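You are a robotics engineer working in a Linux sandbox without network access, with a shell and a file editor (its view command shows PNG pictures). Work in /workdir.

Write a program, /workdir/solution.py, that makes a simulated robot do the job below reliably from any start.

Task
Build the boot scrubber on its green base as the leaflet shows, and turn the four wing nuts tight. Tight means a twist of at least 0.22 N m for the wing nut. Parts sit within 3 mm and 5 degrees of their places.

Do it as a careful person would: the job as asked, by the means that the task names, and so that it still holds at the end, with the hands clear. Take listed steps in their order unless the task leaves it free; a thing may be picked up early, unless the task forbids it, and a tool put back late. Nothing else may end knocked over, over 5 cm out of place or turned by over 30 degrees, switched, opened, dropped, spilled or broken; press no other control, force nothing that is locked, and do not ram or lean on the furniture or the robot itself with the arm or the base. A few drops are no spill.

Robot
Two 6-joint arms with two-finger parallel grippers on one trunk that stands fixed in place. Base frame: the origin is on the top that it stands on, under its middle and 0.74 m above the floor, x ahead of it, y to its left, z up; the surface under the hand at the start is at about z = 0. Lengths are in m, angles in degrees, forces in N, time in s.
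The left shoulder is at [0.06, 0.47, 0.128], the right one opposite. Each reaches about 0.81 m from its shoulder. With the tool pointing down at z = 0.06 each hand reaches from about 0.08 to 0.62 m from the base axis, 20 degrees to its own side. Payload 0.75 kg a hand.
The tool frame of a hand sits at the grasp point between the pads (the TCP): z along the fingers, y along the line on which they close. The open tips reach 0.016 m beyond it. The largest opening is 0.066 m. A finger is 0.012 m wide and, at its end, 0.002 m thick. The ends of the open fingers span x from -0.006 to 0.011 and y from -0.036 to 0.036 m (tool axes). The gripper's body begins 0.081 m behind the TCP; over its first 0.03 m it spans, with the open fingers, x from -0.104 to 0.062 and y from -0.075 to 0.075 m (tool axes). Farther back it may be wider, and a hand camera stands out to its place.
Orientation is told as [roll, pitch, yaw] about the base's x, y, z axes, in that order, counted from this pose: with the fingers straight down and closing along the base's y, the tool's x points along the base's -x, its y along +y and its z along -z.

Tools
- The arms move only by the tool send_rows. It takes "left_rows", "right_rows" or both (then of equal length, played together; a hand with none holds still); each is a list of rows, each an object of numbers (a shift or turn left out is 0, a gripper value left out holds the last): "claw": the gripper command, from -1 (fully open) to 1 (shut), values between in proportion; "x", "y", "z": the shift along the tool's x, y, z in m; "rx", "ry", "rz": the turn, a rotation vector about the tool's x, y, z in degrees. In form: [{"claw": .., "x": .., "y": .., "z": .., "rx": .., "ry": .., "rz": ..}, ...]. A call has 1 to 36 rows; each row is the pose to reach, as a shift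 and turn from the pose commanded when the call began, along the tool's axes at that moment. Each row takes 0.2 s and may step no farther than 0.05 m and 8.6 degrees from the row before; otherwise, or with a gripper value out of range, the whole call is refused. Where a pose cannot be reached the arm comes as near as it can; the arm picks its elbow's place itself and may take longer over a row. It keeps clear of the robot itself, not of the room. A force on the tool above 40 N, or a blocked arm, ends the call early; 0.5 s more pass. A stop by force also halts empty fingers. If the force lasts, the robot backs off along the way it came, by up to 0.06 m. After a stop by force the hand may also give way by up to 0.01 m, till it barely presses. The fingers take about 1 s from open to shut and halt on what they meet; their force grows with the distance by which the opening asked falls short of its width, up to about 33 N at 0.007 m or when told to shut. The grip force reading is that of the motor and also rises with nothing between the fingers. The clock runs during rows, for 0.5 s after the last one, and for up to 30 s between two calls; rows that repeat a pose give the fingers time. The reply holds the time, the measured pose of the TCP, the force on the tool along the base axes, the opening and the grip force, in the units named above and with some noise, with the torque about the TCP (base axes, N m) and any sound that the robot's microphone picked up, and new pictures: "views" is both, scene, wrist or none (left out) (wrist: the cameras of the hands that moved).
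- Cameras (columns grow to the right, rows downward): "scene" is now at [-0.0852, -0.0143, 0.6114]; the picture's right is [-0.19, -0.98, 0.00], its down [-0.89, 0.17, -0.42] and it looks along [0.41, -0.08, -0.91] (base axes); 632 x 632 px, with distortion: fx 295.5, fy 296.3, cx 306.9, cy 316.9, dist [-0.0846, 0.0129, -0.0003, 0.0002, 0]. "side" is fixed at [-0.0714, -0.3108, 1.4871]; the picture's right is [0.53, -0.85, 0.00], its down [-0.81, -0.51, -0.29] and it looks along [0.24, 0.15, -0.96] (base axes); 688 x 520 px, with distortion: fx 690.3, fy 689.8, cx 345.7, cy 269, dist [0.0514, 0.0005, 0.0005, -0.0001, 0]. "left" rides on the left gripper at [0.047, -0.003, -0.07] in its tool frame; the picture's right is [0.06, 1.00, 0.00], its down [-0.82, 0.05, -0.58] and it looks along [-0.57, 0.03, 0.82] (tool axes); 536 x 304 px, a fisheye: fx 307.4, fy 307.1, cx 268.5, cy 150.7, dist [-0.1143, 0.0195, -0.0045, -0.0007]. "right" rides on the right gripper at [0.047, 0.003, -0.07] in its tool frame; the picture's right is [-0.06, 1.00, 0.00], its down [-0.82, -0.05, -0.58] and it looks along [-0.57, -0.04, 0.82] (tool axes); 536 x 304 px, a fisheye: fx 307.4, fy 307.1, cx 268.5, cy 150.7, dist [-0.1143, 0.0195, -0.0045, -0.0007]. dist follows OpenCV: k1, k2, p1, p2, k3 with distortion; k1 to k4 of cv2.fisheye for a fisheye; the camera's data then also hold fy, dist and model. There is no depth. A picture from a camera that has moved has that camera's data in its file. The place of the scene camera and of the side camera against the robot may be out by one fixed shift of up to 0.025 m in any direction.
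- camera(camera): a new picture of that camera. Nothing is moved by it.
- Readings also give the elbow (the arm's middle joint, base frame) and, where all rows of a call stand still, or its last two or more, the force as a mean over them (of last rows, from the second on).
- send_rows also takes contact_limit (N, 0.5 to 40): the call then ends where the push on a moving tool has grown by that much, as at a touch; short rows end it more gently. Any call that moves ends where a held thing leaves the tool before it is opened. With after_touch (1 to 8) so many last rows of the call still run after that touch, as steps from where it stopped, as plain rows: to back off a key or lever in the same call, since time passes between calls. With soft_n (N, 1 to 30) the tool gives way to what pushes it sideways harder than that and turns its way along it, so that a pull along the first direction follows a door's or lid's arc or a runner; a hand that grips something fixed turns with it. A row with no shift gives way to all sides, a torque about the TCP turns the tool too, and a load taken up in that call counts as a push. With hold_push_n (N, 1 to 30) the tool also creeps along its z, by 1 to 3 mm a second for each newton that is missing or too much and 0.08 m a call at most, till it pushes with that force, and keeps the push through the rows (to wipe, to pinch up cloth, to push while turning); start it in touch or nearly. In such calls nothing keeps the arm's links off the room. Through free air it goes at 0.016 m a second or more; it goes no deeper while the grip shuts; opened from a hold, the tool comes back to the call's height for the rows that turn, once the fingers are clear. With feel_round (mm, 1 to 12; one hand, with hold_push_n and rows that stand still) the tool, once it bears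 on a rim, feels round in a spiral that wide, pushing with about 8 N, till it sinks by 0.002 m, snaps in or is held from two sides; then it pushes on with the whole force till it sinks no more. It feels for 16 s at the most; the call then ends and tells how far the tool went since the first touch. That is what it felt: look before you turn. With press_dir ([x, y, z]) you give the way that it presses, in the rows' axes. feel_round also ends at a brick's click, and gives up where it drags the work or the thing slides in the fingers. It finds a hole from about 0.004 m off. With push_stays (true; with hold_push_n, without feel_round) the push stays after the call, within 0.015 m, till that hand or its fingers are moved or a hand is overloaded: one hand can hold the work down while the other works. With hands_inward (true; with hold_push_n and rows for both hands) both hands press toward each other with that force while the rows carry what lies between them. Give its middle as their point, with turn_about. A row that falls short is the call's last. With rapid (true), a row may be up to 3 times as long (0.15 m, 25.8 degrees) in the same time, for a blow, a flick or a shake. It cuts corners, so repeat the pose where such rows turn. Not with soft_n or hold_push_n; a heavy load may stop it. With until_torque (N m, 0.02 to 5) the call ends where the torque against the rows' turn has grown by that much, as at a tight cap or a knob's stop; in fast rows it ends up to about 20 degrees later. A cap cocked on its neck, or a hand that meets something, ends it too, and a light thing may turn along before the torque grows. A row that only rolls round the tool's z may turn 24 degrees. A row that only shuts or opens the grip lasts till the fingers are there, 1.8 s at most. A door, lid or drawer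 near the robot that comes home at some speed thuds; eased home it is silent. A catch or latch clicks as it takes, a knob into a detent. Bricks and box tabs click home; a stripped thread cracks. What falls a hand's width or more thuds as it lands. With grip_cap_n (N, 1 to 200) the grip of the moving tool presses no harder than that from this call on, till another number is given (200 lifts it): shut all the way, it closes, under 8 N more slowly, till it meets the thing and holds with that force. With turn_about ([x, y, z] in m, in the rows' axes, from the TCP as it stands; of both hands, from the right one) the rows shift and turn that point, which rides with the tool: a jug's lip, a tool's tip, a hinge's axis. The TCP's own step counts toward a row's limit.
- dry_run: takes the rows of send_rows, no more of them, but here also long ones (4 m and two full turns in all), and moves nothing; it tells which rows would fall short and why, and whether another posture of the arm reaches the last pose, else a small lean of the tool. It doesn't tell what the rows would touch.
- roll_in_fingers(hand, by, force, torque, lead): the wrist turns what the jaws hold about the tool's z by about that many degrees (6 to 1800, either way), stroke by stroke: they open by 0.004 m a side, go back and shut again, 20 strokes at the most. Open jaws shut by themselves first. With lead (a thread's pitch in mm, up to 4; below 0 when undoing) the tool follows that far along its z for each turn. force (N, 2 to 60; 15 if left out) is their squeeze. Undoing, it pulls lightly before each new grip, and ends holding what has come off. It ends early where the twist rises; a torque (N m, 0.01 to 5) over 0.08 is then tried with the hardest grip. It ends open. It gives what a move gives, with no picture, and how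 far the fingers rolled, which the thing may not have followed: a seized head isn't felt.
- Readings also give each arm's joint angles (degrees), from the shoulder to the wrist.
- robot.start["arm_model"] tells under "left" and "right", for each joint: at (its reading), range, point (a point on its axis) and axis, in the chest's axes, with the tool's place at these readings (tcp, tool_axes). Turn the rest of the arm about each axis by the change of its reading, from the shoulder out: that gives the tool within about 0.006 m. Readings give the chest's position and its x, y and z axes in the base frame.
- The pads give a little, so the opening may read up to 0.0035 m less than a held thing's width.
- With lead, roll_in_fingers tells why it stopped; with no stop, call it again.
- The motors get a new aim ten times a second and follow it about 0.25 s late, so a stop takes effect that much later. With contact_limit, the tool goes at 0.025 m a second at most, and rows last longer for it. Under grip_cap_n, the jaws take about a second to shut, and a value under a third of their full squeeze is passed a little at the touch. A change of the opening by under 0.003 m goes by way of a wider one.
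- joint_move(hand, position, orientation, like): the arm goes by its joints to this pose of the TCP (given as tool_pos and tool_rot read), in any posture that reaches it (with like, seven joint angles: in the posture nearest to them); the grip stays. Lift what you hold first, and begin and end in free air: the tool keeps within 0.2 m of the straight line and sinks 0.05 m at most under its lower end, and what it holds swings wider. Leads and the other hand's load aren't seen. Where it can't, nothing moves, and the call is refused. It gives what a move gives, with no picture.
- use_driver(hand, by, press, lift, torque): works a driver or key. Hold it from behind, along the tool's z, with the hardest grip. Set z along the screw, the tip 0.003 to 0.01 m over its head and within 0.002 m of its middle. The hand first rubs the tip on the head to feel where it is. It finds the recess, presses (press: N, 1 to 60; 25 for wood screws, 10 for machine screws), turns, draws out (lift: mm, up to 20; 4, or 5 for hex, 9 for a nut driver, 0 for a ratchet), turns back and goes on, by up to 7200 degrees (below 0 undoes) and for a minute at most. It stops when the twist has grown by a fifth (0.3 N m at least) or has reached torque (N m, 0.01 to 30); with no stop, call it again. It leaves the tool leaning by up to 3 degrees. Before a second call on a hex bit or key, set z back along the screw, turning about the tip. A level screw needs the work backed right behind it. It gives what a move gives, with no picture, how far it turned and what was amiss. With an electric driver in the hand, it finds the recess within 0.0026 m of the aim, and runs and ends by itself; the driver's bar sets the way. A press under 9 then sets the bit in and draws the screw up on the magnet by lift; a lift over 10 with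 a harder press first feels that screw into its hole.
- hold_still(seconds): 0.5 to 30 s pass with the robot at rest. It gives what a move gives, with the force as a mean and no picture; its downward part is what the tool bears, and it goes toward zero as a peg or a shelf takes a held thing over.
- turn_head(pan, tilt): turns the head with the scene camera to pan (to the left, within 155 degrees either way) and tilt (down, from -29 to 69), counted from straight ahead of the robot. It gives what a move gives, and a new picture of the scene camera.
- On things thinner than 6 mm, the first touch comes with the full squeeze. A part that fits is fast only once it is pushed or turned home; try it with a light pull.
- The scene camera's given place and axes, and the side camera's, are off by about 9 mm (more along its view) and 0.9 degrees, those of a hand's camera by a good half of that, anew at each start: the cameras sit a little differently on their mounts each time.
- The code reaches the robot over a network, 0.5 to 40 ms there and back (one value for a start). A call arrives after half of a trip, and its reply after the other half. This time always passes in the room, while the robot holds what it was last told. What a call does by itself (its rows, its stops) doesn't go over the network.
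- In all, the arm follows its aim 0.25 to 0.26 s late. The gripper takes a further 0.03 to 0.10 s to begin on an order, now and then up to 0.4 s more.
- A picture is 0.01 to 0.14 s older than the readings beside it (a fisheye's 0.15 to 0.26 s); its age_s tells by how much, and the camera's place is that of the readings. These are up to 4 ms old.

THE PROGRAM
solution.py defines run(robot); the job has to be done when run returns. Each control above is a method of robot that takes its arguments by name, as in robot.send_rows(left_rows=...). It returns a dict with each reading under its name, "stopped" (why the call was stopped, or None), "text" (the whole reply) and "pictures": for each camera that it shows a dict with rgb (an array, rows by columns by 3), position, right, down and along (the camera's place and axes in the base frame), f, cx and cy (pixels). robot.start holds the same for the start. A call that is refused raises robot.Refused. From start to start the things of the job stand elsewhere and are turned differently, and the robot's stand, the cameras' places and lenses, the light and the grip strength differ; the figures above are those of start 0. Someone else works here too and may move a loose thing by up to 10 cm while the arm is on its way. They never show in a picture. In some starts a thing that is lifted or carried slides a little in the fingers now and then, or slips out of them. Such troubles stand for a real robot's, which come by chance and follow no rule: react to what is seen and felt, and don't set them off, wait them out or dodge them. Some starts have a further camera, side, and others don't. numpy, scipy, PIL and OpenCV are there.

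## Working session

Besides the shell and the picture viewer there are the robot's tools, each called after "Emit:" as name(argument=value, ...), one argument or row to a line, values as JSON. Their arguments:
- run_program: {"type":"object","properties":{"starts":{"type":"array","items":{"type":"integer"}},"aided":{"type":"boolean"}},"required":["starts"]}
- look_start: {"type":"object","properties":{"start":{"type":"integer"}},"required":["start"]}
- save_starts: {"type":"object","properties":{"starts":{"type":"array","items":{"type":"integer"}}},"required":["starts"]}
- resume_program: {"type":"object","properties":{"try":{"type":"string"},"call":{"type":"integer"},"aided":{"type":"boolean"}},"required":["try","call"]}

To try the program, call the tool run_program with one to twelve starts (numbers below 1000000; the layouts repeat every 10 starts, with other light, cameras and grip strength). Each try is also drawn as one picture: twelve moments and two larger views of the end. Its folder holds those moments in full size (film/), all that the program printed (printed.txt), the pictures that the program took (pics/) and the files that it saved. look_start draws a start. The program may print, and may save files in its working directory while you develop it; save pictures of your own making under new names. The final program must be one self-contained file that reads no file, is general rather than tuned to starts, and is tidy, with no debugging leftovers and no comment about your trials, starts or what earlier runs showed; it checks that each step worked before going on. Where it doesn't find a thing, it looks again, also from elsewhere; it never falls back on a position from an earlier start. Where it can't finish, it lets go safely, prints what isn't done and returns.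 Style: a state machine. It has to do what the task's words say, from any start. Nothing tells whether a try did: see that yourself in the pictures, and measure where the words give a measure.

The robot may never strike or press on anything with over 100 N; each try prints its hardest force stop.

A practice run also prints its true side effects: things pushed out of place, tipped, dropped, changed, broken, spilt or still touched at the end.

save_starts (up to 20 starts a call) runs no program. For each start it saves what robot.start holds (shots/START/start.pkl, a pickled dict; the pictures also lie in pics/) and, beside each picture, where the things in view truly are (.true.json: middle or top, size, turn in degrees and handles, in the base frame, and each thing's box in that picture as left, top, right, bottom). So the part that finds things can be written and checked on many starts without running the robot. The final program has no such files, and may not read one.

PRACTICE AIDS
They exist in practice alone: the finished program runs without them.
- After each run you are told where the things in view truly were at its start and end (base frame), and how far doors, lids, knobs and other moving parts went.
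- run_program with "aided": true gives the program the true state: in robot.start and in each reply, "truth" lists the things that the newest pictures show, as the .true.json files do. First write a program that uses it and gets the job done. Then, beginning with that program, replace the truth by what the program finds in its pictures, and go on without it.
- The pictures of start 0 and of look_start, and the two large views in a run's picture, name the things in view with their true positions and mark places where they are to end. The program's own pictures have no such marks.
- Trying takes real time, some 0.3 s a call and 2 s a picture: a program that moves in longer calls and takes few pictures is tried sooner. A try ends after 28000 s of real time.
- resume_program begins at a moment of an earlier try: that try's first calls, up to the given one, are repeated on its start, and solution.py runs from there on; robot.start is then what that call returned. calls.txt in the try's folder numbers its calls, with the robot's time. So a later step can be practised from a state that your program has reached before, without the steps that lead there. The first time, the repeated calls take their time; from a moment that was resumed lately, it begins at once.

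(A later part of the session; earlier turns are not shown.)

```bash
cd /workdir; cat src/m_job.py
```

```text
# ---------------------------------------------------------------- the job, as a state machine

MOST_SETBACKS, MOST_TRIES, MOST_STROKES = 9, 6, 26
PITCH, TIGHT, OVER_STRIP, AROUND_NUT = 1.25 * MM, 0.38, 2.5 * MM, 0.054


class Builder:
    """Each state is a method that does one step, checks it and returns the next state.

    get_ready -> choose -> inspect -> grasp -> bring -> align -> insert -> lower -> verify -> count_in -> choose
    A wing nut goes insert -> start_nut -> run_down <-> tighten -> verify.
    A part that no arm can take straight to its seat goes grasp -> lay_down, or inspect -> slide.
    With no part in sight, choose -> search. A Setback leads to recover -> review, and from there by
    look_at_seat back into the step or to choose; after too many, to give_up. All ends in finish -> report."""

    def __init__(self, robot):
        self.cell = Cell(robot)
        self.bench, self.arms, self.planner = self.cell.bench, self.cell.arms, Planner(self.cell)
        self.ready, self.move, self.surveyed_for = False, None, None
        self.watching = self.shaken = False
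        self.setbacks = self.searches = self.detours = self.tries = 0
        self.nut_grip, self.running_torques = None, []

    def run(self):
        state = self.get_ready
        while state:
            state = self.advance(state)

    def advance(self, state):
        try:
            return state()
        except (Setback, self.cell.robot.Refused, ValueError) as setback:
            print("setback in %s: %s" % (state.__name__, setback))
            self.setbacks += 1
            if state == self.finish:
                return self.report
            return self.recover if self.setbacks < MOST_SETBACKS else self.give_up

    # -- getting ready and choosing

    def get_ready(self):
        cell, bench = self.cell, self.bench
        for arm in self.arms:
            cell.park(arm, self.setbacks % 2)
            if arm.finger_sighting is None and not cell.sight_fingers(arm):
                raise Setback("the fingers were not seen")
        views = [cell.head_view(pan + 7 * self.setbacks * (-1) ** self.setbacks) for pan in (0, *SIDE_PANS)]
        if not bench.find_base(views[0]):
            raise Setback("the base was not found")
        seen = inverse(bench.base.frame) @ views[0].frame
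        bench.learn_head(views[0])
        for view in views[1:]:
            bench.place_head(view)
        bench.find_leaflet(views)
        for arm in self.arms:
            if not cell.calibrate(arm):
                raise Setback("the %s arm could not be calibrated" % arm.side)
        cell.adjust()
        views[0].frame, bench.leaflet = bench.base.frame @ seen, []
        bench.learn_head(views[0])
        self.ready, self.setbacks = True, 0
        return self.choose

    def wanted_kinds(self):
        """The kinds of part that the leaflet's present step still needs."""
        wanted = ([kind for kind in step if self.bench.free_seats(kind)] for step in STEPS)
        return next(filter(None, wanted), [])

    def choose(self):
        kinds = self.wanted_kinds()
        for arm in self.arms:
            arm.correct()
        if not kinds:
            return self.finish
        if self.shaken:
            return self.review
        if kinds[0] not in (self.surveyed_for or ()):
            self.cell.survey()
            self.surveyed_for = kinds
        self.detours += 1
        if self.detours > 12:
            self.detours = 0
            raise Setback("no part gets to its seat")
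        self.move = self.planner.best_move([part for kind in kinds for part in self.bench.loose(kind)], self.arms)
        if self.move is None:
            return self.search
        return self.take() if self.move.part.astray else self.inspect

    def take(self):
        return self.grasp if self.move.pull is None else self.slide

    def search(self):
        """Looks for parts from other places: with the arms parked elsewhere, then with the hands' cameras."""
        bench, kinds = self.bench, self.wanted_kinds()
        parts = [part for kind in kinds for part in bench.loose(kind)]
        self.searches, self.detours = self.searches + (not self.cell.patches), 0
        if self.searches % 4 == 1:
            self.cell.survey(1)
        elif self.searches % 4 == 2:
            bench.upset.update(kinds)
            for part in parts:
                self.hunt(part)
            for kind in [kind for kind in kinds if len(bench.loose(kind)) < len(bench.free_seats(kind))]:
                bench.parts.append(Part(kind, bench.base.frame))
                self.hunt(bench.parts[-1])
        elif self.searches % 4 == 3:
            for part in parts:
                bench.rule_out(part)
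            self.cell.comb_table(kinds)
        else:
            bench.ruled_out.clear()
            self.planner.failed_grips.clear()
            raise Setback("no %s is found that can be taken" % kinds[0].name)
        return self.choose

    def hunt(self, part):
        """Looks from several sides for a part that may lie in any way near its place, or forgets it."""
        part.astray, spot = True, part.frame[:3, 3]
        views = self.cell.views_around(spot)
        if len(views) < 2 or not self.bench.trace(views, part, 0.17):
            self.bench.parts.remove(part)
        part.confirmed = norm(part.frame[:3, 3] - spot) < 6 * MM

    # -- taking a part

    def inspect(self):
        """Measures the chosen part with the hand that is to take it."""
        arm, part, other = self.move.arm, self.move.part, self.cell.other(self.move.arm)
        distances = (0.16, 0.2, 0.25, 0.32) if len(part.kind.holes) == 1 else (0.2, 0.25, 0.3, 0.35, 0.42)
        if Crowd(other.bodies()).clearance([part], 0.25) < 0.25:
            self.cell.park(other)
        tried, views = [], []
        while len(tried) < 2:
            if self.cell.go_and_see(arm, part, self.bench.bodies(), distances, (48, 62, 76), other.bodies(),
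                                    part.frame @ self.move.grip.tool, tried=tried):
                views.append(arm.look())
                if self.bench.pinpoint(views[-1], part):
                    self.move = self.planner.best_move([part], [arm], self.move.clearing)
                    if self.move is None or self.move.part is not part:
                        return self.choose
                    return self.take()
                tried.append(arm.tool)
            elif self.cell.is_parked(other):
                break
            else:
                self.cell.park(other)
        self.bench.rule_out(part)
        if part.kind in self.bench.upset:
            self.bench.parts.append(Part(part.kind, part.frame))
            self.hunt(self.bench.parts[-1])
        if part.kind is NUT and views:
            self.bench.take_stock(views[:1], whole_table=False)
        else:
            self.surveyed_for = None
        return self.choose

    def grasp(self):
        arm, part, grip = self.move.arm, self.move.part, self.move.grip
        self.cell.travel(arm, backed_off(part.frame @ self.move.entry), self.move.opening)
        found = self.bench.still_there(arm.look(), part) or (part.astray and part.confirmed)
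        tool = part.frame @ self.move.entry
        self.planner.failed_grips.append(tool)
        if not found:
            raise Setback("the %s has been moved" % part.kind.name)
        arm.glide(backed_off(tool, 0.04), 0.05)
        arm.settle(backed_off(tool, 0.04), PAD[None], 1.5 * MM)
        if arm.glide(backed_off(tool, 0.005), 0.03, contact_limit=20):
            raise Setback("the fingers met something")
        arm.glide(tool, 0.015)
        if arm.miss(tool, PAD[None]) < 5 * MM and arm.settle(tool, PAD[None], 0.9 * MM, 3) > 2.6 * MM:
            arm.settle(tool, PAD[None], 2.6 * MM, 3)
        if arm.miss(tool, PAD[None]) > 2.6 * MM:
            raise Setback("the fingers did not get down")
        if not -min(4.5 * MM, 0.6 * grip.width) < arm.set_opening(0) - grip.width < 2.5 * MM:
            raise Setback("the fingers did not close on the " + part.kind.name)
        self.planner.failed_grips.pop()
        self.cell.held[arm] = part, self.pinched(inverse(arm.tool) @ part.frame)
        arm.load, self.tries, self.watching = part.kind.mass, 0, False
        if self.move.seat is not None and self.threaded():
            return self.lower
        if part.astray:
            part.astray = False
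            self.cell.withdraw(arm)
        else:
            self.cell.lift_off(arm)
        self.check_hold()
        return self.lay_down if self.move.seat is None else self.bring

    def pinched(self, in_hand):
        """The nearest pose that flat fingers allow the held part: it can only slide and rock between them."""
        slip = gap(pose(-PAD) @ in_hand @ self.move.grip.tool @ pose(PAD), pose())
        slip *= (1, 0, 1, 0, 1, self.move.part.kind is NUT)
        return pose(PAD) @ nudged(pose(), slip) @ pose(-PAD) @ inverse(self.move.grip.tool)

    def check_hold(self):
        if self.move.arm.opening < EMPTY or not self.move.arm.shut or self.move.arm not in self.cell.held:
            raise Setback("the %s has slipped out" % self.move.part.kind.name)

    def tool_for(self, height):
        """The tool's pose that has the held part at the given height over its target."""
        arm = self.move.arm
        tool = raised(self.move.target, height) @ inverse(self.cell.held[arm][1])
        return arm.leaned(tool) if self.move.part.kind is NUT else tool

    def follow_hand(self):
        """Notes where the held part is now; returns its step from the target."""
        part, in_hand = self.cell.held[self.move.arm]
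        part.frame = self.move.arm.tool @ in_hand
        return gap(part.frame, self.move.target)

    def let_go(self, opening):
        arm = self.move.arm
        del self.cell.held[arm]
        self.move.part.frame = self.move.target
        arm.set_opening(opening)
        arm.load = 0.0

    def lay_down(self):
        arm, part, grip = self.move.arm, self.move.part, self.move.grip
        rescued = grip in part.kind.rescues
        self.planner.failed_grips.append(self.tool_for(0))
        self.cell.travel(arm, self.tool_for(0.06))
        self.planner.failed_grips.pop()
        self.check_hold()
        if not arm.glide(self.tool_for(0.005), 0.03, free=False, contact_limit=20):
            arm.glide(self.tool_for(0 if rescued else -MM), 0.015, free=False)
        self.let_go(grip.width + 7 * MM if rescued else grip.opening)
        if not part.upright:
            sideways = pose(-0.025 * unit(arm.tool[:3, 2] * (1, 1, 0.2))) @ arm.tool
            if arm.reaches(sideways, 0):
                arm.glide(sideways, 0.02, free=False)
        part.frame = flattened(part.frame)
        arm.glide(backed_off(arm.tool, 0.055), 0.06)
        return self.choose

    def slide(self):
        """Sets the shut fingers behind the part and slides it along."""
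        arm, part = self.move.arm, self.move.part
        tool = part.frame @ self.move.entry
        self.planner.failed_grips.append(tool)
        self.cell.travel(arm, raised(tool, 0.04), 0.0)
        arm.glide(raised(tool, 0.015), 0.03)
        arm.settle(raised(tool, 0.015), PAD[None], 2 * MM)
        if arm.glide(tool, 0.015, free=False, contact_limit=15) and arm.miss(tool, PAD[None]) > 3 * MM:
            raise Setback("the fingers did not get down")
        arm.glide(pose(self.move.pull) @ tool, 0.025, free=False, contact_limit=20)
        arm.glide(raised(arm.tool, 0.05), 0.05)
        part.frame, self.surveyed_for = self.move.target, None
        if part.astray:
            self.hunt(part)
        return self.choose

    # -- setting a part on its pegs

    def peg_top(self):
        """The height over its seat at which the held part meets the pegs."""
        return self.move.part.kind.peg + self.bench.base.frame[2, 3] - self.move.target[2, 3]

    def bring(self):
        """Carries the part to well above its seat, and has the other hand's camera watch the place."""
        arm, part, target = self.move.arm, self.move.part, self.move.target
        lever = norm(carry(self.cell.held[arm][1], Body(part.solids, pose()).corners()) - PAD).max()
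        high = self.tool_for(self.planner.hover_height(part.kind, target) + 1.3 * lever * SLIP)
        inward = unit((SHOULDERS[arm.side] - high[:3, 3]) * (1, 1, 0))
        stages = [pose(inward * distance) @ high for distance in np.arange(0, 0.1, 0.01)]
        self.cell.travel(arm, next((stage for margin in (5, 2, 0) for stage in stages
                                    if arm.reaches(stage, margin * DEG)), high))
        self.check_hold()
        self.follow_hand()
        twists = np.arange(0, 360, 45) * DEG if part.kind is NUT else [0]
        way = [body for tool in (self.tool_for(0), self.tool_for(self.peg_top()), arm.tool) if arm.reaches(tool, 0)
               for twist in twists
               for body in arm.bodies(joints_for(arm.side, tool) + np.eye(6)[5] * twist, WIDE_OPEN)[2:]]
        other = self.cell.other(arm)
        self.watching = self.cell.go_and_see(other, part, self.bench.bodies() + arm.bodies(),
                                             (0.2, 0.25, 0.3, 0.36, 0.44), (22, 33, 44), way + [part],
                                             also=Body(part.solids, target).corners())
        if not self.watching:
            self.cell.park(other)
        return self.align

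    def look_at_work(self):
        """Pictures of the work from both hands, each with the things that it may show."""
        arm = self.move.arm
        views = [arm.look()] + ([self.cell.other(arm).look()] if self.watching else [])
        return list(zip(views, [self.bench.bodies(), self.bench.bodies() + arm.bodies()]))

    def landmarks(self):
        """The base, and what has been put on it in the leaflet's present step and the one before."""
        step = [self.move.part.kind in kinds for kinds in STEPS].index(True)
        recent = sum(STEPS[max(step - 1, 0):step + 1], ())
        return [self.bench.base] + [part for part in self.bench.seated() if part.kind in recent]

    def slid_poses(self, sightings, pad, search):
        """Where the held part may be: first where it is believed, then where it seems to have slid."""
        part = self.move.part
        guesses, long = [part.frame], len(part.kind.holes) > 1
        if search and part.kind is NUT:
            search_pose(sightings, pad, (0.005, 0, 0.004, 0, 12 * DEG, 40 * DEG), (MM, 1, MM, 1, 4 * DEG, 4 * DEG))
        elif search and not long:
            search_pose(sightings, pad, (0.008, 0, 0.008, 0, 18 * DEG, 0), (1.2 * MM, 1, 1.2 * MM, 1, 3 * DEG, 1))
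        elif search:
            search_pose(sightings, pose(pad[:3, 3], part.frame[:3, :3]), (0, 0, 0.01, 0, 22 * DEG, 0),
                        (1, 1, 0.7 * MM, 1, 0.5 * DEG, 1))
        guesses += [part.frame] * search
        for part.frame in guesses[:] if long else ():
            search_along(sightings, 0.02)
            guesses.append(part.frame)
< truncated lines 309-346 >
..._pose(0, 0, 0, gap(part.frame, self.move.target)[5])
        return share(seen)

    def align(self):
        arm, part = self.move.arm, self.move.part
        self.tries += 1
        if self.tries > MOST_TRIES:
            raise Setback("the %s does not go on" % part.kind.name)
        if self.measure_held(search=True) < 0.33:
            raise Setback("the %s is not seen in the fingers" % part.kind.name)
        way = [self.tool_for(height) for height in (0, self.peg_top() + 0.01)]
        if self.planner.hand_room(arm, Crowd(self.cell.obstacles(arm)), way, arm.opening) < -2.5 * MM:
            raise Setback("the %s has slid too far in the fingers" % part.kind.name)
        level = self.tool_for(self.follow_hand()[2])
        if arm.reaches(level):
            arm.glide(level, 0.04)
        arm.glide(way[1], 0.04)
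        self.measure_held(search=True)
        return self.insert

    def threaded(self):
        """Whether all the part's holes are believed to be on their pegs, below the tops."""
        part = self.move.part
        miss = carry(part.frame, part.kind.holes) - carry(raised(self.move.target, self.peg_top()), part.kind.holes)
        return miss[:, 2].max() < -2.5 * MM and norm(miss[:, :2]).max() < 3.5 * MM

    def on_pegs(self):
        self.measure_held()
        return self.threaded()

    def feel_around(self, height, radius):
        """Rubs the part over the pegs in a spiral, so that the soft arm drops it in where it fits."""
        arm, tool, centre = self.move.arm, self.tool_for(height), raised(self.move.target, height)
        lever = abs(self.move.part.kind.holes).max() or np.inf
        steps = [radius * np.sin(angle / 8) ** 0.7
                 * np.array([np.cos(angle), np.sin(angle), 0, 0, 0, 0.7 * np.sin(0.6 * angle) / lever])
                 for angle in np.linspace(0, 8 * np.pi, 34, endpoint=False)] + [np.zeros(6)] * 2
        arm.play([joints_for(arm.side, nudged(centre, step) @ inverse(centre) @ tool) for step in steps], free=False)

    def insert(self):
        arm, part, top = self.move.arm, self.move.part, self.peg_top()
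        onward = self.start_nut if part.kind is NUT else self.lower
        arm.glide(self.tool_for(top + 0.005), 0.015)
        arm.glide(self.tool_for(top + 0.002), 0.01)
        arm.settle(self.tool_for(top + 0.002), carry(self.cell.held[arm][1], part.kind.holes), 0.8 * MM, 3)
        arm.glide(self.tool_for(top - 0.0055), 0.008, free=False)
        if self.on_pegs():
            return onward
        self.feel_around(top - 0.005, (3 + 1.5 * ((self.tries - 1) // 2)) * MM)
        arm.glide(self.tool_for(top - 0.006), 0.008, free=False)
        if self.on_pegs() or part.kind is NUT:
            return onward
        arm.glide(self.tool_for(top + 0.012), 0.02, free=False)
        return self.align

    def lower(self):
        arm, part = self.move.arm, self.move.part
        for low_enough in np.array([4, 4, 6, 9]) * MM:
            if not arm.glide(self.tool_for(0.003), 0.03, free=False, contact_limit=20):
                arm.glide(self.tool_for(-0.0015), 0.01, free=False)
            self.measure_held()
            height = (carry(part.frame, part.kind.holes) - self.move.target[:3, 3])[:, 2]
            if height.max() < low_enough:
                self.let_go(self.planner.widest_release(arm, self.move.grip))
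                return self.verify
            self.feel_around(max(height.mean() - 0.004, -0.001), 1.5 * MM)
        raise Setback("the %s stuck on its way down" % part.kind.name)

    # -- screwing a wing nut on

    def sweep(self, angle, drop, step, **options):
        """Turns the hand clockwise about the stud, from the pose `nut_grip` on, while it sinks by `drop`."""
        arm, axis = self.move.arm, pose(self.move.target[:3, 3])
        tools = [axis @ flat_pose(0, 0, -drop * part, -angle * part) @ inverse(axis) @ self.nut_grip
                 for part in np.linspace(0, 1, int(abs(angle) / step) + 2)[1:]]
        self.nut_grip = tools[-1]
        return arm.play([joints_for(arm.side, arm.leaned(tool)) for tool in tools], free=False, **options)

    def grip_on_stud(self, height):
        """The pose that holds the nut as it is turned now, with its foot at the given height over the strip."""
        nut = self.move.arm.tool @ self.cell.held[self.move.arm][1]
        spot = self.move.target[:3, 3] + Z * (height + OVER_STRIP)
        return flat_pose(*spot, yaw_of(nut)) @ self.move.grip.tool

    def start_nut(self):
        """Gives the nut its first turn under a light push, and tries it with a light pull."""
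        arm, top = self.move.arm, self.peg_top()
        depth = (4 + 1.5 * min(self.tries, 3)) * MM
        self.nut_grip = raised(self.move.target, top - depth) @ inverse(self.cell.held[arm][1])
        jammed = self.sweep(LAST_TWIST - arm.reading[5], PITCH, 7.5 * DEG, until_torque=0.25)
        before = arm.tool
        for pull, give in ((0.006, 2.8 * MM), (0.02, 0.012)):
            if arm.glide(raised(before, pull), 0.01, free=False, contact_limit=30):
                raise Setback("the wing nut has jammed")
            if arm.tool[2, 3] - before[2, 3] < give and not jammed:
                arm.glide(before, 0.01, free=False)
                self.nut_grip, self.running_torques = self.grip_on_stud(top - 0.005), []
                self.cell.held[arm], self.move.engaged = (self.move.part, inverse(self.move.grip.tool)), True
                return self.run_down
        arm.swing([joints_for(arm.side, self.tool_for(top + 0.014))])
        return self.align

    def return_to_nut(self):
        """Brings the open fingers back around a nut that sits on its stud."""
        arm, nut, grip = self.move.arm, self.move.part, self.move.grip
        height = max(nut.frame[2, 3] - self.move.target[2, 3], 0) + OVER_STRIP
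        tools = [flat_pose(*self.move.target[:3, 3] + Z * height, yaw_of(nut.frame) + half) @ grip.tool
                 for half in (0, np.pi)]
        self.nut_grip = min(tools, key=lambda tool: abs(joints_for(arm.side, arm.leaned(tool))[5] - 70 * DEG))
        self.cell.travel(arm, arm.leaned(raised(self.nut_grip, 0.035)), AROUND_NUT)
        view = arm.look()
        register(view, self.landmarks() + [nut], self.bench.bodies())
        arm.correct(view.frame @ inverse(arm.mount))
        self.cell.held[arm], self.running_torques, self.watching = (nut, inverse(grip.tool)), [], False
        return self.run_down

    def twist_torque(self):
        return self.move.arm.reply[self.move.arm.side + "_wrist_torque"][2]

    def regrip_nut(self, angle):
        """Lets go of the nut, turns the hand by the angle above it and shuts again. Returns the opening."""
        arm = self.move.arm
        arm.set_opening(AROUND_NUT)
        self.nut_grip = raised(self.nut_grip, 0.016)
        arm.glide(arm.leaned(self.nut_grip), 0.05, free=False)
        self.sweep(angle, 0, 20 * DEG, rapid=True)
        self.nut_grip = raised(self.nut_grip, -0.016)
        tool = arm.leaned(self.nut_grip)
        if arm.glide(tool, 0.025, contact_limit=20):
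            raise Setback("the fingers met something")
        for _ in range(2):
            miss = carry(arm.tool, PAD) - carry(tool, PAD)
            if (norm(miss[:2]) < 2 * MM and miss[2] < 1.5 * MM) or arm.glide(tool, 0.01, contact_limit=15):
                break
        return arm.set_opening(0)

    def take_hub(self):
        """Grips the nut's hub half a turn back; again lower if the fingers miss it, or across if they meet its wings."""
        angle, lowest = -np.pi, self.grip_on_stud(-2 * MM)[2, 3]
        for _ in range(4):
            excess = self.regrip_nut(angle) - self.move.grip.width
            if -4.5 * MM < excess < 4 * MM:
                return
            if excess > 0:
                angle = np.pi / 2 if self.move.arm.reading[5] < -45 * DEG else -np.pi / 2
            else:
                angle, self.nut_grip = 0, raised(self.nut_grip, max(-2 * MM, lowest - self.nut_grip[2, 3]))
        raise Setback("the fingers did not close on the wing nut")

    def run_down(self):
        """Turns the nut on, stroke by stroke, till it resists."""
        arm, grip = self.move.arm, self.move.grip
        while len(self.running_torques) < MOST_STROKES:
            self.take_hub()
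            height = (self.nut_grip @ inverse(grip.tool) - self.move.target)[2, 3] - OVER_STRIP
            angle = 90 * DEG - arm.reading[5]
            drop = np.clip(PITCH * angle / (2 * np.pi), 0, max(height, 0))
            stopped = self.sweep(angle, drop, 7 * DEG, until_torque=0.2)
            self.running_torques.append(self.twist_torque())
            self.move.part.frame = raised(self.nut_grip, -OVER_STRIP) @ inverse(grip.tool)
            if stopped:
                self.nut_grip = self.grip_on_stud(max(height - drop, 0))
                return self.tighten
        raise Setback("the wing nut turns without getting tight")

    def tighten(self):
        """Turns on in small steps till the torque stands well above what the wrist's friction shows."""
        arm, start = self.move.arm, self.move.arm.reading[5]
        friction = np.clip(np.median(self.running_torques), 0.08, 0.2)
        while arm.reading[5] < min(start + 70 * DEG, LAST_TWIST):
            self.sweep(3.5 * DEG, 0, 1.3 * DEG)
            if self.twist_torque() > friction + TIGHT:
                arm.send([arm.aim] * 3)
                if self.twist_torque() > friction + TIGHT - 0.05:
                    self.let_go(0.05)
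                    return self.verify
            if arm.reading[5] < joints_for(arm.side, arm.leaned(self.nut_grip))[5] - arm.offsets[5] - 15 * DEG:
                raise Setback("the wrist does not follow")
        return self.run_down

    # -- checking, recovering and ending

    def verify(self):
        """Draws the hand back and sees that the part lies in its seat."""
        arm, part, target = self.move.arm, self.move.part, self.move.target
        clear = raised(arm.tool, self.planner.hover_height(part.kind, target) + 0.01)
        arm.glide(clear if arm.reaches(clear) else arm.leaned(clear), 0.05)
        sights = self.look_at_work()
        for view, scene in sights:
            register(view, self.landmarks(), scene)
        sightings = [(view, part, scene) for view, scene in sights]
        if part.kind is NUT:
            search_pose(sightings, target, (MM, MM, 0.004, 0, 0, 90 * DEG), (MM, MM, MM, 1, 1, 4 * DEG))
        beliefs = [Belief([part], 2 * MM, 1.5 * DEG), *(Belief([view], 0.8 * MM, 0.2 * DEG) for view, _ in sights)]
        sightings += [(view, body, scene) for view, scene in sights for body in self.landmarks()]
        support = fit(sightings, beliefs, (5, 3, 2))
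        miss = carry(part.frame, part.kind.holes) - carry(target, part.kind.holes)
        if share(support[:len(sights)]) < 0.25 or max(norm(miss[:, :2]).max(), miss[:, 2].max()) > 4.5 * MM:
            raise Setback("the %s is not seen in its seat" % part.kind.name)
        return self.count_in

    def count_in(self):
        part = self.move.part
        part.seat, part.frame = self.move.seat, self.move.target
        if part.kind is NUT:
            part.solids, self.shaken = SPUN_NUT, True
        self.cell.patches = []
        self.setbacks = self.searches = self.detours = 0
        return self.choose

    def recover(self):
        """Frees the hands, puts down what one of them holds, and has the bench looked at anew."""
        self.surveyed_for = None
        for arm in self.arms:
            if arm in self.cell.held and self.move.engaged:
                del self.cell.held[arm]
                arm.set_opening(AROUND_NUT)
            self.cell.withdraw(arm)
        if not self.ready:
            return self.get_ready
        self.shaken = True
        if self.setbacks > 1:
            self.bench.upset.update(self.wanted_kinds())
        for arm, (part, _) in self.cell.held.items():
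            spot = self.planner.spot_for(arm, part, self.move.grip, onward=False)
            if spot is None:
                raise Setback("there is no place for the " + part.kind.name)
            self.move = Move(arm, part, self.move.grip, spot)
            self.cell.held[arm] = part, inverse(self.move.grip.tool)
            return self.lay_down
        return self.choose

    def review(self):
        """After a setback, finds the base anew and sees what has become of the part that was being moved."""
        move, start = self.move, self.bench.base.frame
        self.cell.follow_base(self.setbacks // 3 % 2)
        self.shaken = False
        if move and move.part.seat is None and move.part in self.bench.parts:
            if move.seat is not None and (move.engaged or norm(move.part.frame[:2, 3] - move.target[:2, 3]) < 0.02):
                move.target = self.bench.base.frame @ inverse(start) @ move.target
                return self.look_at_seat
            if move.part.astray:
                self.hunt(move.part)
        self.move = None
        return self.choose

    def look_at_seat(self):
        """Sees whether a part that has left the fingers over its seat is on its pegs, and goes on from there."""
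        arm, part, target = self.move.arm, self.move.part, self.move.target
        self.cell.park(self.cell.other(arm))
        ghost = Body(part.solids, raised(target, self.peg_top()))
        found = (self.cell.go_and_see(arm, Body(part.solids, target), self.bench.bodies(part), (0.16, 0.2, 0.25, 0.32),
                                      (35, 48, 62), [ghost], also=ghost.corners())
                 and self.bench.find_on_pegs(arm.look(), part, target))
        if not (found or (self.move.engaged and self.setbacks < 4)):
            self.move = None
            self.hunt(part)
            return self.choose
        part.astray, self.move.engaged = False, part.kind is NUT
        if part.kind is NUT:
            return self.return_to_nut
        if (carry(part.frame, part.kind.holes) - target[:3, 3])[:, 2].max() > 3 * MM:
            return self.grasp
        return self.count_in

    def give_up(self):
        """Lets go of a part that could not be put down in a free place, as low as it can be brought."""
        for arm in list(self.cell.held):
            del self.cell.held[arm]
            low = raised(arm.tool, PAD[2] - arm.tool[2, 3])
            if arm.reaches(low):
                arm.glide(low, 0.03, free=False, contact_limit=15)
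            arm.set_opening(arm.opening + 0.012)
        return self.finish

    def finish(self):
        for arm in self.arms:
            self.cell.withdraw(arm)
        for arm in self.arms:
            self.cell.park(arm)
        return self.report

    def report(self):
        left = ["%d x %s" % (len(self.bench.free_seats(kind)), kind.name)
                for step in STEPS for kind in step if self.bench.free_seats(kind)]
        print("not done: " + ", ".join(left) if left else "the boot scrubber is built and its wing nuts are tight")


def run(robot):
    Builder(robot).run()
```

View /workdir/v/a.jpg

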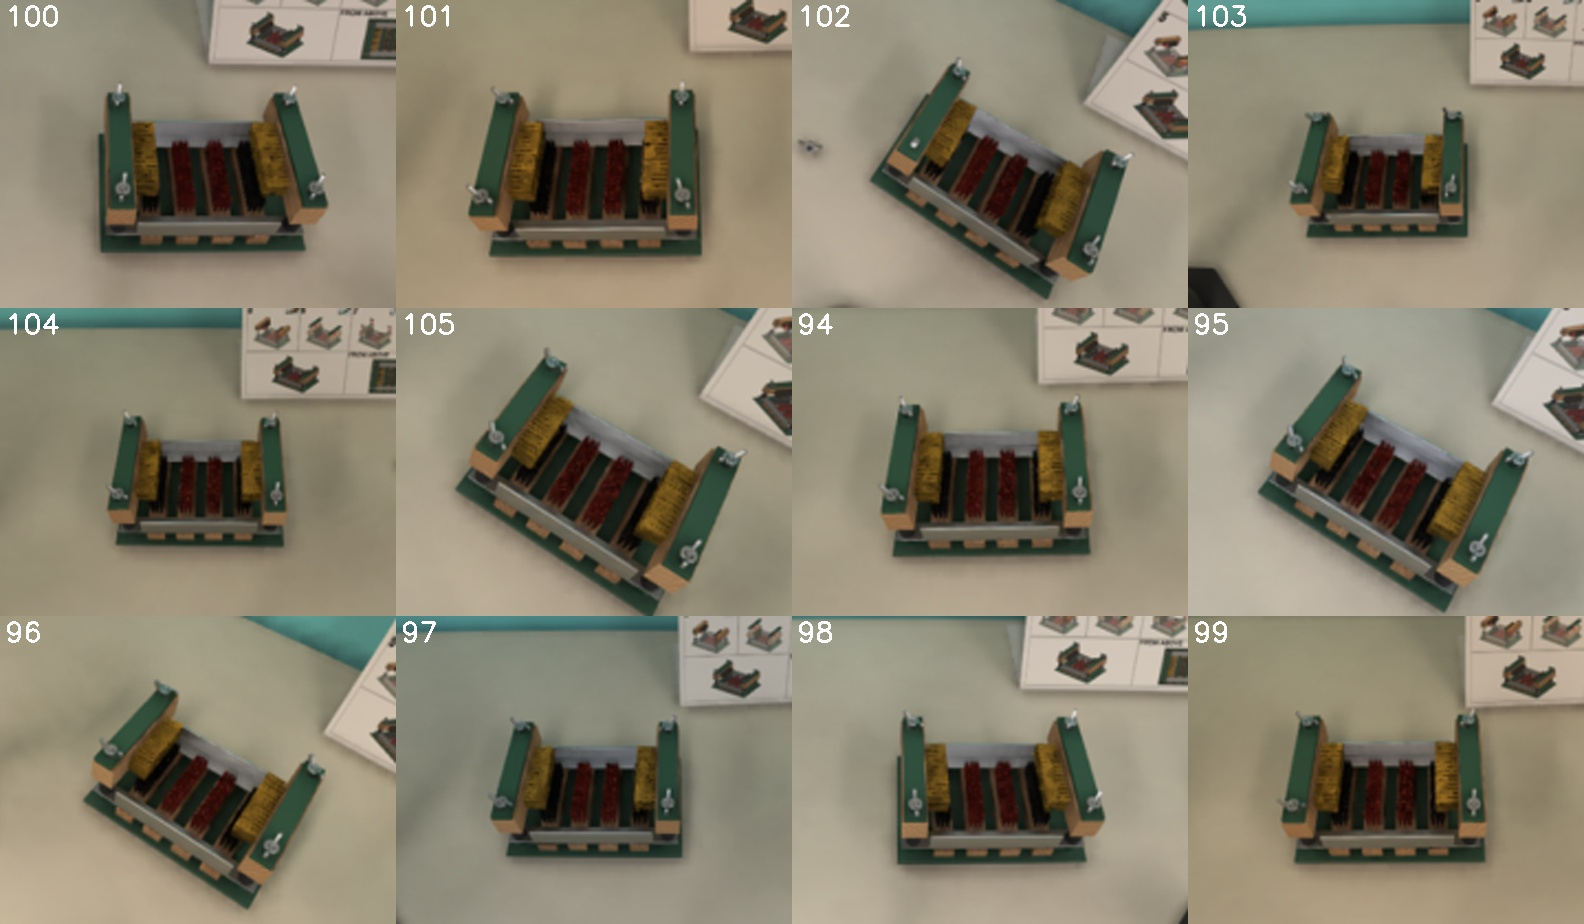

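```bash
cd /workdir; sed -n 1,184p src/i_bench.py; cat dev/t49.py; cat dev/t74.py
```

```text
# ---------------------------------------------------------------- what is known of the bench

WALL, PLATE_TOP, LEAST_SUPPORT = 0.765, FEET + 6 * MM, 0.3
TABLE_TOP = [box((-100, 900), (-900, 900), (-23, -3), TABLE, False)]
HEAD_POLE = Body(POLE, pose())
ROOM = [Body([box((WALL / MM, 800), (-900, 900), (0, 700), CLUTTER, False)], pose()), HEAD_POLE]


class Bench:
    def __init__(self):
        self.base, self.leaflet, self.racks, self.parts, self.ruled_out = None, [], [], [], []
        self.head_shift, self.head_turn = np.zeros(3), np.eye(3)
        self.unexplained, self.upset = np.zeros((0, 3)), set()

    def bodies(self, without=None):
        return ([self.base] * (self.base is not None) + self.leaflet + self.racks
                + [part for part in self.parts if part is not without])

    def seated(self):
        return [part for part in self.parts if part.seat is not None]

    def built(self):
        return [self.base] + self.seated()

    def loose(self, kind):
        return [part for part in self.parts if part.kind is kind and part.seat is None]

    def strays(self):
        return [part for part in self.parts if part.astray]

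    def free_seats(self, kind):
        taken = [part.seat for part in self.parts if part.kind is kind]
        return [seat for seat in range(len(kind.seats)) if seat not in taken]

    def seat_frame(self, kind, seat):
        return self.base.frame @ kind.seats[seat]

    def find_base(self, view):
        """Finds the base in a picture whose camera is not yet known well. True if it is there."""
        score, frame = Ground([view]).best(BASE_PATTERN, FEET)
        if score < 0.5:
            return False
        base = Body(BASE, flat_pose(*frame[:3, 3], wrap(yaw_of(frame), np.pi)))
        support = fit([(view, base, [base])], [Belief([base], 0.02, np.array([2, 2, 5]) * DEG)], (8, 5, 3, 2))
        if share(support) < 0.4:
            return False
        self.base = Body(BASE, flat_pose(*base.frame[:2, 3], FEET, yaw_of(base.frame)))
        view.frame = self.base.frame @ inverse(base.frame) @ view.frame
        return True

    def learn_head(self, view):
        self.head_shift, self.head_turn = view.eye - view.given[:3, 3], view.given[:3, :3].T @ view.frame[:3, :3]

    def head_frame(self, view):
        return pose(view.given[:3, 3] + self.head_shift, view.given[:3, :3] @ self.head_turn)

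    def place_head(self, view):
        """Finds the pose of the head's camera by the base."""
        view.frame, built = self.head_frame(view), self.built()
        nudge = best_nudge([(view, body, built) for body in built], pose(), (0.03, 0.03, 0, 0, 0, 0), (3 * MM,) * 6)
        view.frame = inverse(nudge) @ view.frame
        fit([(view, self.base, built)], [Belief([view], 4 * MM, 0.4 * DEG)], (4, 3, 2))

    def track_base(self, view, reach, least):
        """Looks for the base within reach of its place, and moves it there with all that is on it.

        A move of less than `least` is put down to the head's camera instead."""
        view.frame, step = self.head_frame(view), 4 * MM
        built = [Body(body.solids, body.frame) for body in self.built()]
        sightings = [(view, body, built) for body in built]
        nudge = best_nudge(sightings, self.base.frame, (reach, reach, 0, 0, 0, reach / 0.2), (step,) * 5 + (2 * DEG,))
        for body in built:
            body.frame = nudge @ body.frame
        found = share(fit(sightings, [Belief(built, (step, step, 1e-5), (1e-4, 1e-4, 2 * DEG))], (4, 3, 2, 2))) > 0.52
        if found and norm(built[0].corners() - self.base.corners()).max() < least:
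            view.frame = self.base.frame @ inverse(built[0].frame) @ view.frame
            self.learn_head(view)
        elif found:
            place(self.built(), [body.frame for body in built])
        return found

    def find_leaflet(self, views):
        score, frame = Ground(views).best(LEAFLET_PATTERN, yaws=np.arange(-44, 45, 2) * DEG)
        if score > 0.5:
            self.leaflet = [Body(LEAFLET, frame)]
            fit([(view, *self.leaflet, self.leaflet) for view in views],
                [Belief(self.leaflet, (0.015, 0.015, 1e-4), np.array([0.1, 1, 4]) * DEG)], (8, 5, 3))

    def rule_out(self, part):
        """Forgets a part that is not where it was thought to be."""
        self.parts.remove(part)
        self.ruled_out.append(part)

    def postures(self, kind):
        return [posture for posture in kind.postures if kind in self.upset or not posture.fallen]

    def take_stock(self, views, whole_table=True):
        """Finds the loose parts. Wide pictures replace what was known of them, near ones add to it."""
        former = [part for part in self.parts if part.seat is None and not part.astray and whole_table]
        self.parts = [part for part in self.parts if part not in former]
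        ground = Ground(views)
        ground.explain(self.leaflet + [HEAD_POLE], 4)
        ground.crop_to_table()
        ground.explain([self.base] + self.parts)
        for kind in SEARCH_ORDER:
            wanted = len(self.free_seats(kind))
            while 0 < wanted and len(self.loose(kind)) < wanted + 2 * (kind is NUT):
                postures = self.postures(kind)[:1 if kind is NUT else None]
                score, frame, posture = max(((*ground.best(posture.pattern, posture.level), posture)
                                             for posture in postures), key=lambda match: match[0])
                if score < posture.least_score * (1 if whole_table else 0.85):
                    break
                part = Part(kind, frame @ posture.rest)
                ground.explain([part])
                if not part.is_among(self.ruled_out, 0.015) and part.corners()[:, 0].max() < WALL:
                    self.parts.append(part)
            for part in former:
                if part.kind is kind and not part.is_among(self.parts, 0.03):
                    if len(self.loose(kind)) < wanted or (wanted and kind is NUT and ground.hides(part.frame[:3, 3])):
                        self.parts.append(part)
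        if not self.racks and len(self.loose(STRIP)) == 2:
            self.racks = [Body(RACK, flattened(part.frame)) for part in self.loose(STRIP)]
        if whole_table:
            strange = ~np.isin(ground.layer(4 * MM), (TABLE, CLUTTER, PAPER)).reshape(ground.shape)
            cells = ground.cells[ndimage.binary_opening(strange, np.ones((3, 3))).ravel()]
            self.unexplained = np.c_[cells, np.zeros(len(cells))]

    def still_there(self, view, part):
        """Checks a part's measured place in a picture from close above it, and refines it."""
        scene, start = self.bodies(), part.frame
        sightings, small = [(view, part, scene)], len(part.kind.holes) == 1
        if small:
            search_pose(sightings, pose(start[:3, 3]), (3 * MM, 3 * MM, 0, 0, 0, 24 * DEG), (0.75 * MM,) * 5 + (2 * DEG,))
        belief = Belief([part], np.array([1, 1, 0.5]) * MM, np.array([0.1, 0.1, 4 if small else 1]) * DEG,
                        pose(part.frame[:3, 3]))
        support = fit(sightings, [belief], (3, 2) if small else (8, 5, 3, 2))
        colours = 0.3 if part.kind in (BAR, NUT) else agreement(view, part, scene)
        few, near = support[0, 1] < 12, norm(gap(part.frame, start)[:3]) < 5 * MM
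        if share(support) > max(0.3, 0.5 - colours) and near and not (few and colours > 0.5):
            return True
        part.frame = start
        return colours > (0.5 if few else 0.8) and (few or near)

    def try_posture(self, view, part, posture, flat):
        """Fits the part in a posture near a flat pose. Returns the support that it finds, and its pose."""
        kind, trial = part.kind, Part(part.kind, flat @ posture.rest)
        sightings = [(view, trial, self.bodies(part) + [trial])]
        span, swing = (0.012, 15 * DEG) if len(kind.holes) == 1 else (0.012, 1.4 * posture.pattern.yaw_step)
        search_pose(sightings, flat, (span, span, 0, 0, 0, swing * (kind is not SPACER or posture.fallen)),
                    (1.2 * MM,) * 5 + (swing / 4,))
        if kind is BAR:
            search_along(sightings, 0.06)
        pivot = trial.frame @ inverse(posture.rest)
        belief = Belief([trial], np.array([3, 3, 1]) * MM, (posture.wobble, 0.3 * DEG, 6 * DEG), pivot)
        return fit(sightings, [belief], (6, 4, 3, 2)), trial.frame

    def pinpoint(self, view, part):
        """Measures a loose part in a hand's picture. False if it is not near its place."""
        kind, centre = part.kind, part.frame[:3, 3]
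        radius = 0.06 if kind in self.upset else 0.03
        ground = Ground([view], centre, radius + 0.17, 2 * MM)
        alike = (kind, BLACK_SOLE) if kind is SPACER else (kind,)
        ground.explain([body for body in self.bodies(part) if getattr(body, "kind", kind) in alike], 0)
        trials = []
        for posture in self.postures(kind):
            reach = radius + norm(posture.pattern.anchor)
            score, flat = ground.best(posture.pattern, posture.level, lambda cells: norm(cells - centre[:2]) < reach)
            if score < 0.7 * posture.least_score or norm(flat[:2, 3] - centre[:2]) > radius:
                if kind is not BAR or posture.fallen:
                    continue
                flat = flattened(part.frame)
            trials += [self.try_posture(view, part, posture, flat @ twin) for twin in posture.twins]
        trials = [(share(support) + share(support, nearly=True), frame)
                  for support, frame in trials if share(support) >= LEAST_SUPPORT]
        if trials:
            part.frame = max(trials, key=lambda pair: pair[0])[1]
        return bool(trials)

    def find_on_pegs(self, view, part, target):
        """Looks for the part anywhere between its seat and the tops of its pegs. True if it is there."""
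        kind, scene = part.kind, self.bodies(part)
        travel = kind.peg + self.base.frame[2, 3] - target[2, 3]
        register(view, self.built(), scene)
        trials = []
from rec import *
run=sys.argv[1]; P=pics_of(run)[0]
ims=[cv2.imread(P[int(c)]) for c in sys.argv[2:]]
h=max(i.shape[0] for i in ims)
rows=[np.hstack([np.pad(i,((0,h-i.shape[0]),(0,0),(0,0))) for i in ims[k:k+3]]) for k in range(0,len(ims),3)]
w=max(r.shape[1] for r in rows)
cv2.imwrite('/workdir/v/a.jpg',np.vstack([np.pad(r,((0,0),(0,w-r.shape[1]),(0,0))) for r in rows]),[1,88])
from rec import *
def fresh(run,xy,yaw=0):
    b=Builder(FakeRobot()); B=b.bench; B.base=Body(BASE,flat_pose(*xy,FEET,yaw*DEG))
    for a in b.arms: a.reading=joints_for(a.side,b.cell.rest_pose(a))
    return b
def seat(B,kind,i):
    p=Part(kind,B.seat_frame(kind,i)); p.seat=i; B.parts.append(p)
def views_of(b,run,calls):
    P=pics_of(run)[0]; B=b.bench; out=[]
    for c in calls:
        side=os.path.basename(P[c])[:-4].split('_')[1]; v=View(load_pic(P[c])); arm=b.arms[side=='right']; start=v.given; best=(0,None)
        steps=[np.zeros(6),*np.r_[np.eye(6),-np.eye(6)]*np.repeat([0.015,4*DEG],3)]
        for s in steps:
            v.frame=nudged(B.base.frame,s)@inverse(B.base.frame)@start; v.screens=finger_bodies(v.frame@inverse(arm.mount),WIDE_OPEN)
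            sup=share(fit([(v,x,B.bodies()) for x in B.built()],[Belief([v]+v.screens,0.03,5*DEG)],(14,10,6,4,3,2)))
            if sup>best[0]: best=sup,v.frame
        v.frame=best[1]; v.screens=finger_bodies(v.frame@inverse(arm.mount),WIDE_OPEN); print(c,side,'%.2f'%best[0]); out.append(v)
    return out
if __name__=='__main__':
    run='030_start92'; b=fresh(run,(0.315,-0.05)); B=b.bench
    seat(B,RED_SOLE,0); seat(B,RED_SOLE,1); seat(B,BLACK_SOLE,1)
    V=views_of(b,run,(247,249,251,257))
    p=Part(BLACK_SOLE,flat_pose(0.315,-0.119,0,0)); p.astray=True; B.parts.append(p)
    print(B.trace(V,p,0.17),p.frame, gap(p.frame,B.seat_frame(BLACK_SOLE,0))/(MM,MM,MM,DEG,DEG,DEG))
    pickle.dump(p.frame,open('/tmp/stray92.pkl','wb'))
    cv2.imwrite('/workdir/v/a.jpg',np.vstack([np.hstack([draw(v,[p],B.bodies(),1.5) for v in V[i:i+2]]) for i in (0,2)]))
    for arm in b.arms:
        crowd=Crowd(b.cell.obstacles(arm,p))
        R=sorted(((b.planner.hand_room(arm,crowd,[p.frame@g.tool,backed_off(p.frame@g.tool)],g.opening),carry(g.tool,PAD)*1e3,g.tilt/DEG) for g in p.grips),key=lambda r:-r[0])[:4]
        print(arm.side,R)
```

```bash
cd /workdir/dev; cat rec.py; ls ../runs/033_start102/pics | grep png | tail -130 | tr '\n' ' '; echo; head -3 ../runs/033_start102/calls.txt; grep -c camera ../runs/033_start102/calls.txt
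```

```text
from lib import *
import re,types
START=pickle.load(open('/workdir/shots/0/start.pkl','rb')) if os.path.exists('/workdir/shots/0/start.pkl') else pickle.load(open(sorted(glob.glob('/workdir/shots/*/start.pkl'))[0],'rb'))
class FakeRobot:
    start=START
    class Refused(Exception): pass
def builder_at(run,call):
    """a Builder with the last saved state before the call"""
    fs=sorted((int(re.findall(r'\d+',os.path.basename(f))[0]),f) for f in glob.glob('/workdir/runs/%s/state_*.pkl'%run))
    f=[f for n,f in fs if n<=call][-1]; S=pickle.load(open(f,'rb')); b=Builder(FakeRobot()); B=b.bench
    for a,s in zip(b.arms,S['arms']): a.calibration,a.mount,a.trim,a.finger_sighting,a.base_sightings=s
    M=pickle.load(open('/workdir/runs/%s/moves.pkl'%run,'rb')) if os.path.exists('/workdir/runs/%s/moves.pkl'%run) else []
    for a in b.arms:
        first=[m for m in M if m[0]==a.side]
        if first and first[0][1][0]<40:
            a.lens=View(load_pic('/workdir/runs/%s/pics/000_%s.png'%(run,a.side))); a.given_mount=inverse(tool_pose(a.side,first[0][1][2]))@a.lens.given
    B.base=Body(BASE,S['base']); B.leaflet=[Body(LEAFLET,f) for f in S['leaf']]; B.head_shift,B.head_turn=S['head']; B.parts=[]
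    for n,f,seat in S['parts']:
        p=Part([k for k in SEARCH_ORDER if k.name==n][0],f); p.seat=seat; B.parts.append(p); p.solids=globals().get('SPUN_NUT',p.solids) if seat is not None and p.kind is NUT else p.solids
    B.racks=[Body(RACK,flattened(f)) for f in S.get('racks',[])]; B.unexplained=S.get('unexplained',B.unexplained); B.upset={k for k in SEARCH_ORDER if k.name in S.get('upset',[])}
    return b
_P={}
def view_at(b,run,call,opening=WIDE_OPEN):
    if run not in _P: _P[run]=pics_of(run)[0]
    f=_P[run][call]; side=os.path.basename(f)[:-4].split('_')[1]; v=View(load_pic(f))
    if side=='scene':
        b.bench.place_head(v); return v,None
    arm=b.arms[side=='right']; arm.reading=joints_for(side,v.given@inverse(arm.given_mount)); arm.opening=opening
    v.frame,v.screens=arm.tool@arm.mount,finger_bodies(arm.tool,opening); return v,arm
def loglines(run):
    for l in open('/workdir/runs/%s/log.txt'%run):
        m=re.match(r'\[(\d+) (\d+) c\d+\] (.*)',l)
        if m: yield int(m[1]),int(m[2]),m[3]
def nums(s): return [float(x) for x in re.findall(r'-?\d+\.?\d*(?:e-?\d+)?',s)]
519_right.png 525_scene.png 526_scene.png 527_scene.png 530_right.png 533_right.png 542_right.png 543_left.png 546_right.png 547_left.png 553_right.png 554_left.png 557_right.png 558_left.png 562_right.png 563_left.png 566_right.png 568_right.png 577_right.png 578_left.png 581_right.png 582_left.png 587_right.png 588_left.png 591_right.png 592_left.png 595_right.png 596_left.png 599_right.png 601_right.png 617_right.png 618_left.png 621_right.png 622_left.png 629_right.png 630_left.png 633_right.png 634_left.png 637_right.png 638_left.png 642_right.png 643_left.png 646_right.png 648_right.png 666_left.png 668_left.png 678_left.png 679_right.png 682_left.png 683_right.png 690_left.png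 691_right.png 694_left.png 695_right.png 698_left.png 699_right.png 702_left.png 703_right.png 709_scene.png 710_scene.png 711_scene.png 714_right.png 716_right.png 727_right.png 728_left.png 731_right.png 732_left.png 736_right.png 737_left.png 740_right.png 741_left.png 744_right.png 745_left.png 748_right.png 750_right.png 762_right.png 763_left.png 765_right.png 766_left.png 771_right.png 772_left.png 775_right.png 776_left.png 779_right.png 780_left.png 783_right.png 784_left.png 791_scene.png 792_scene.png 793_scene.png 795_right.png 797_right.png 808_right.png 809_left.png 812_right.png 813_left.png 817_right.png 818_left.png 821_right.png 822_left.png 825_right.png 826_left.png 829_right.png 831_right.png 845_right.png 846_left.png 848_right.png 849_left.png 856_right.png 857_left.png 860_right.png 861_left.png 864_right.png 865_left.png 868_right.png 869_left.png 875_scene.png 876_scene.png 877_scene.png 879_right.png 881_right.png 892_right.png 893_left.png 896_right.png 897_left.png 901_right.png 902_left.png 992_right.png 993_left.png 999_scene.png 
1 0.8 s joint_move
2 8.5 s send_rows
3 12.9 s send_rows
287
```

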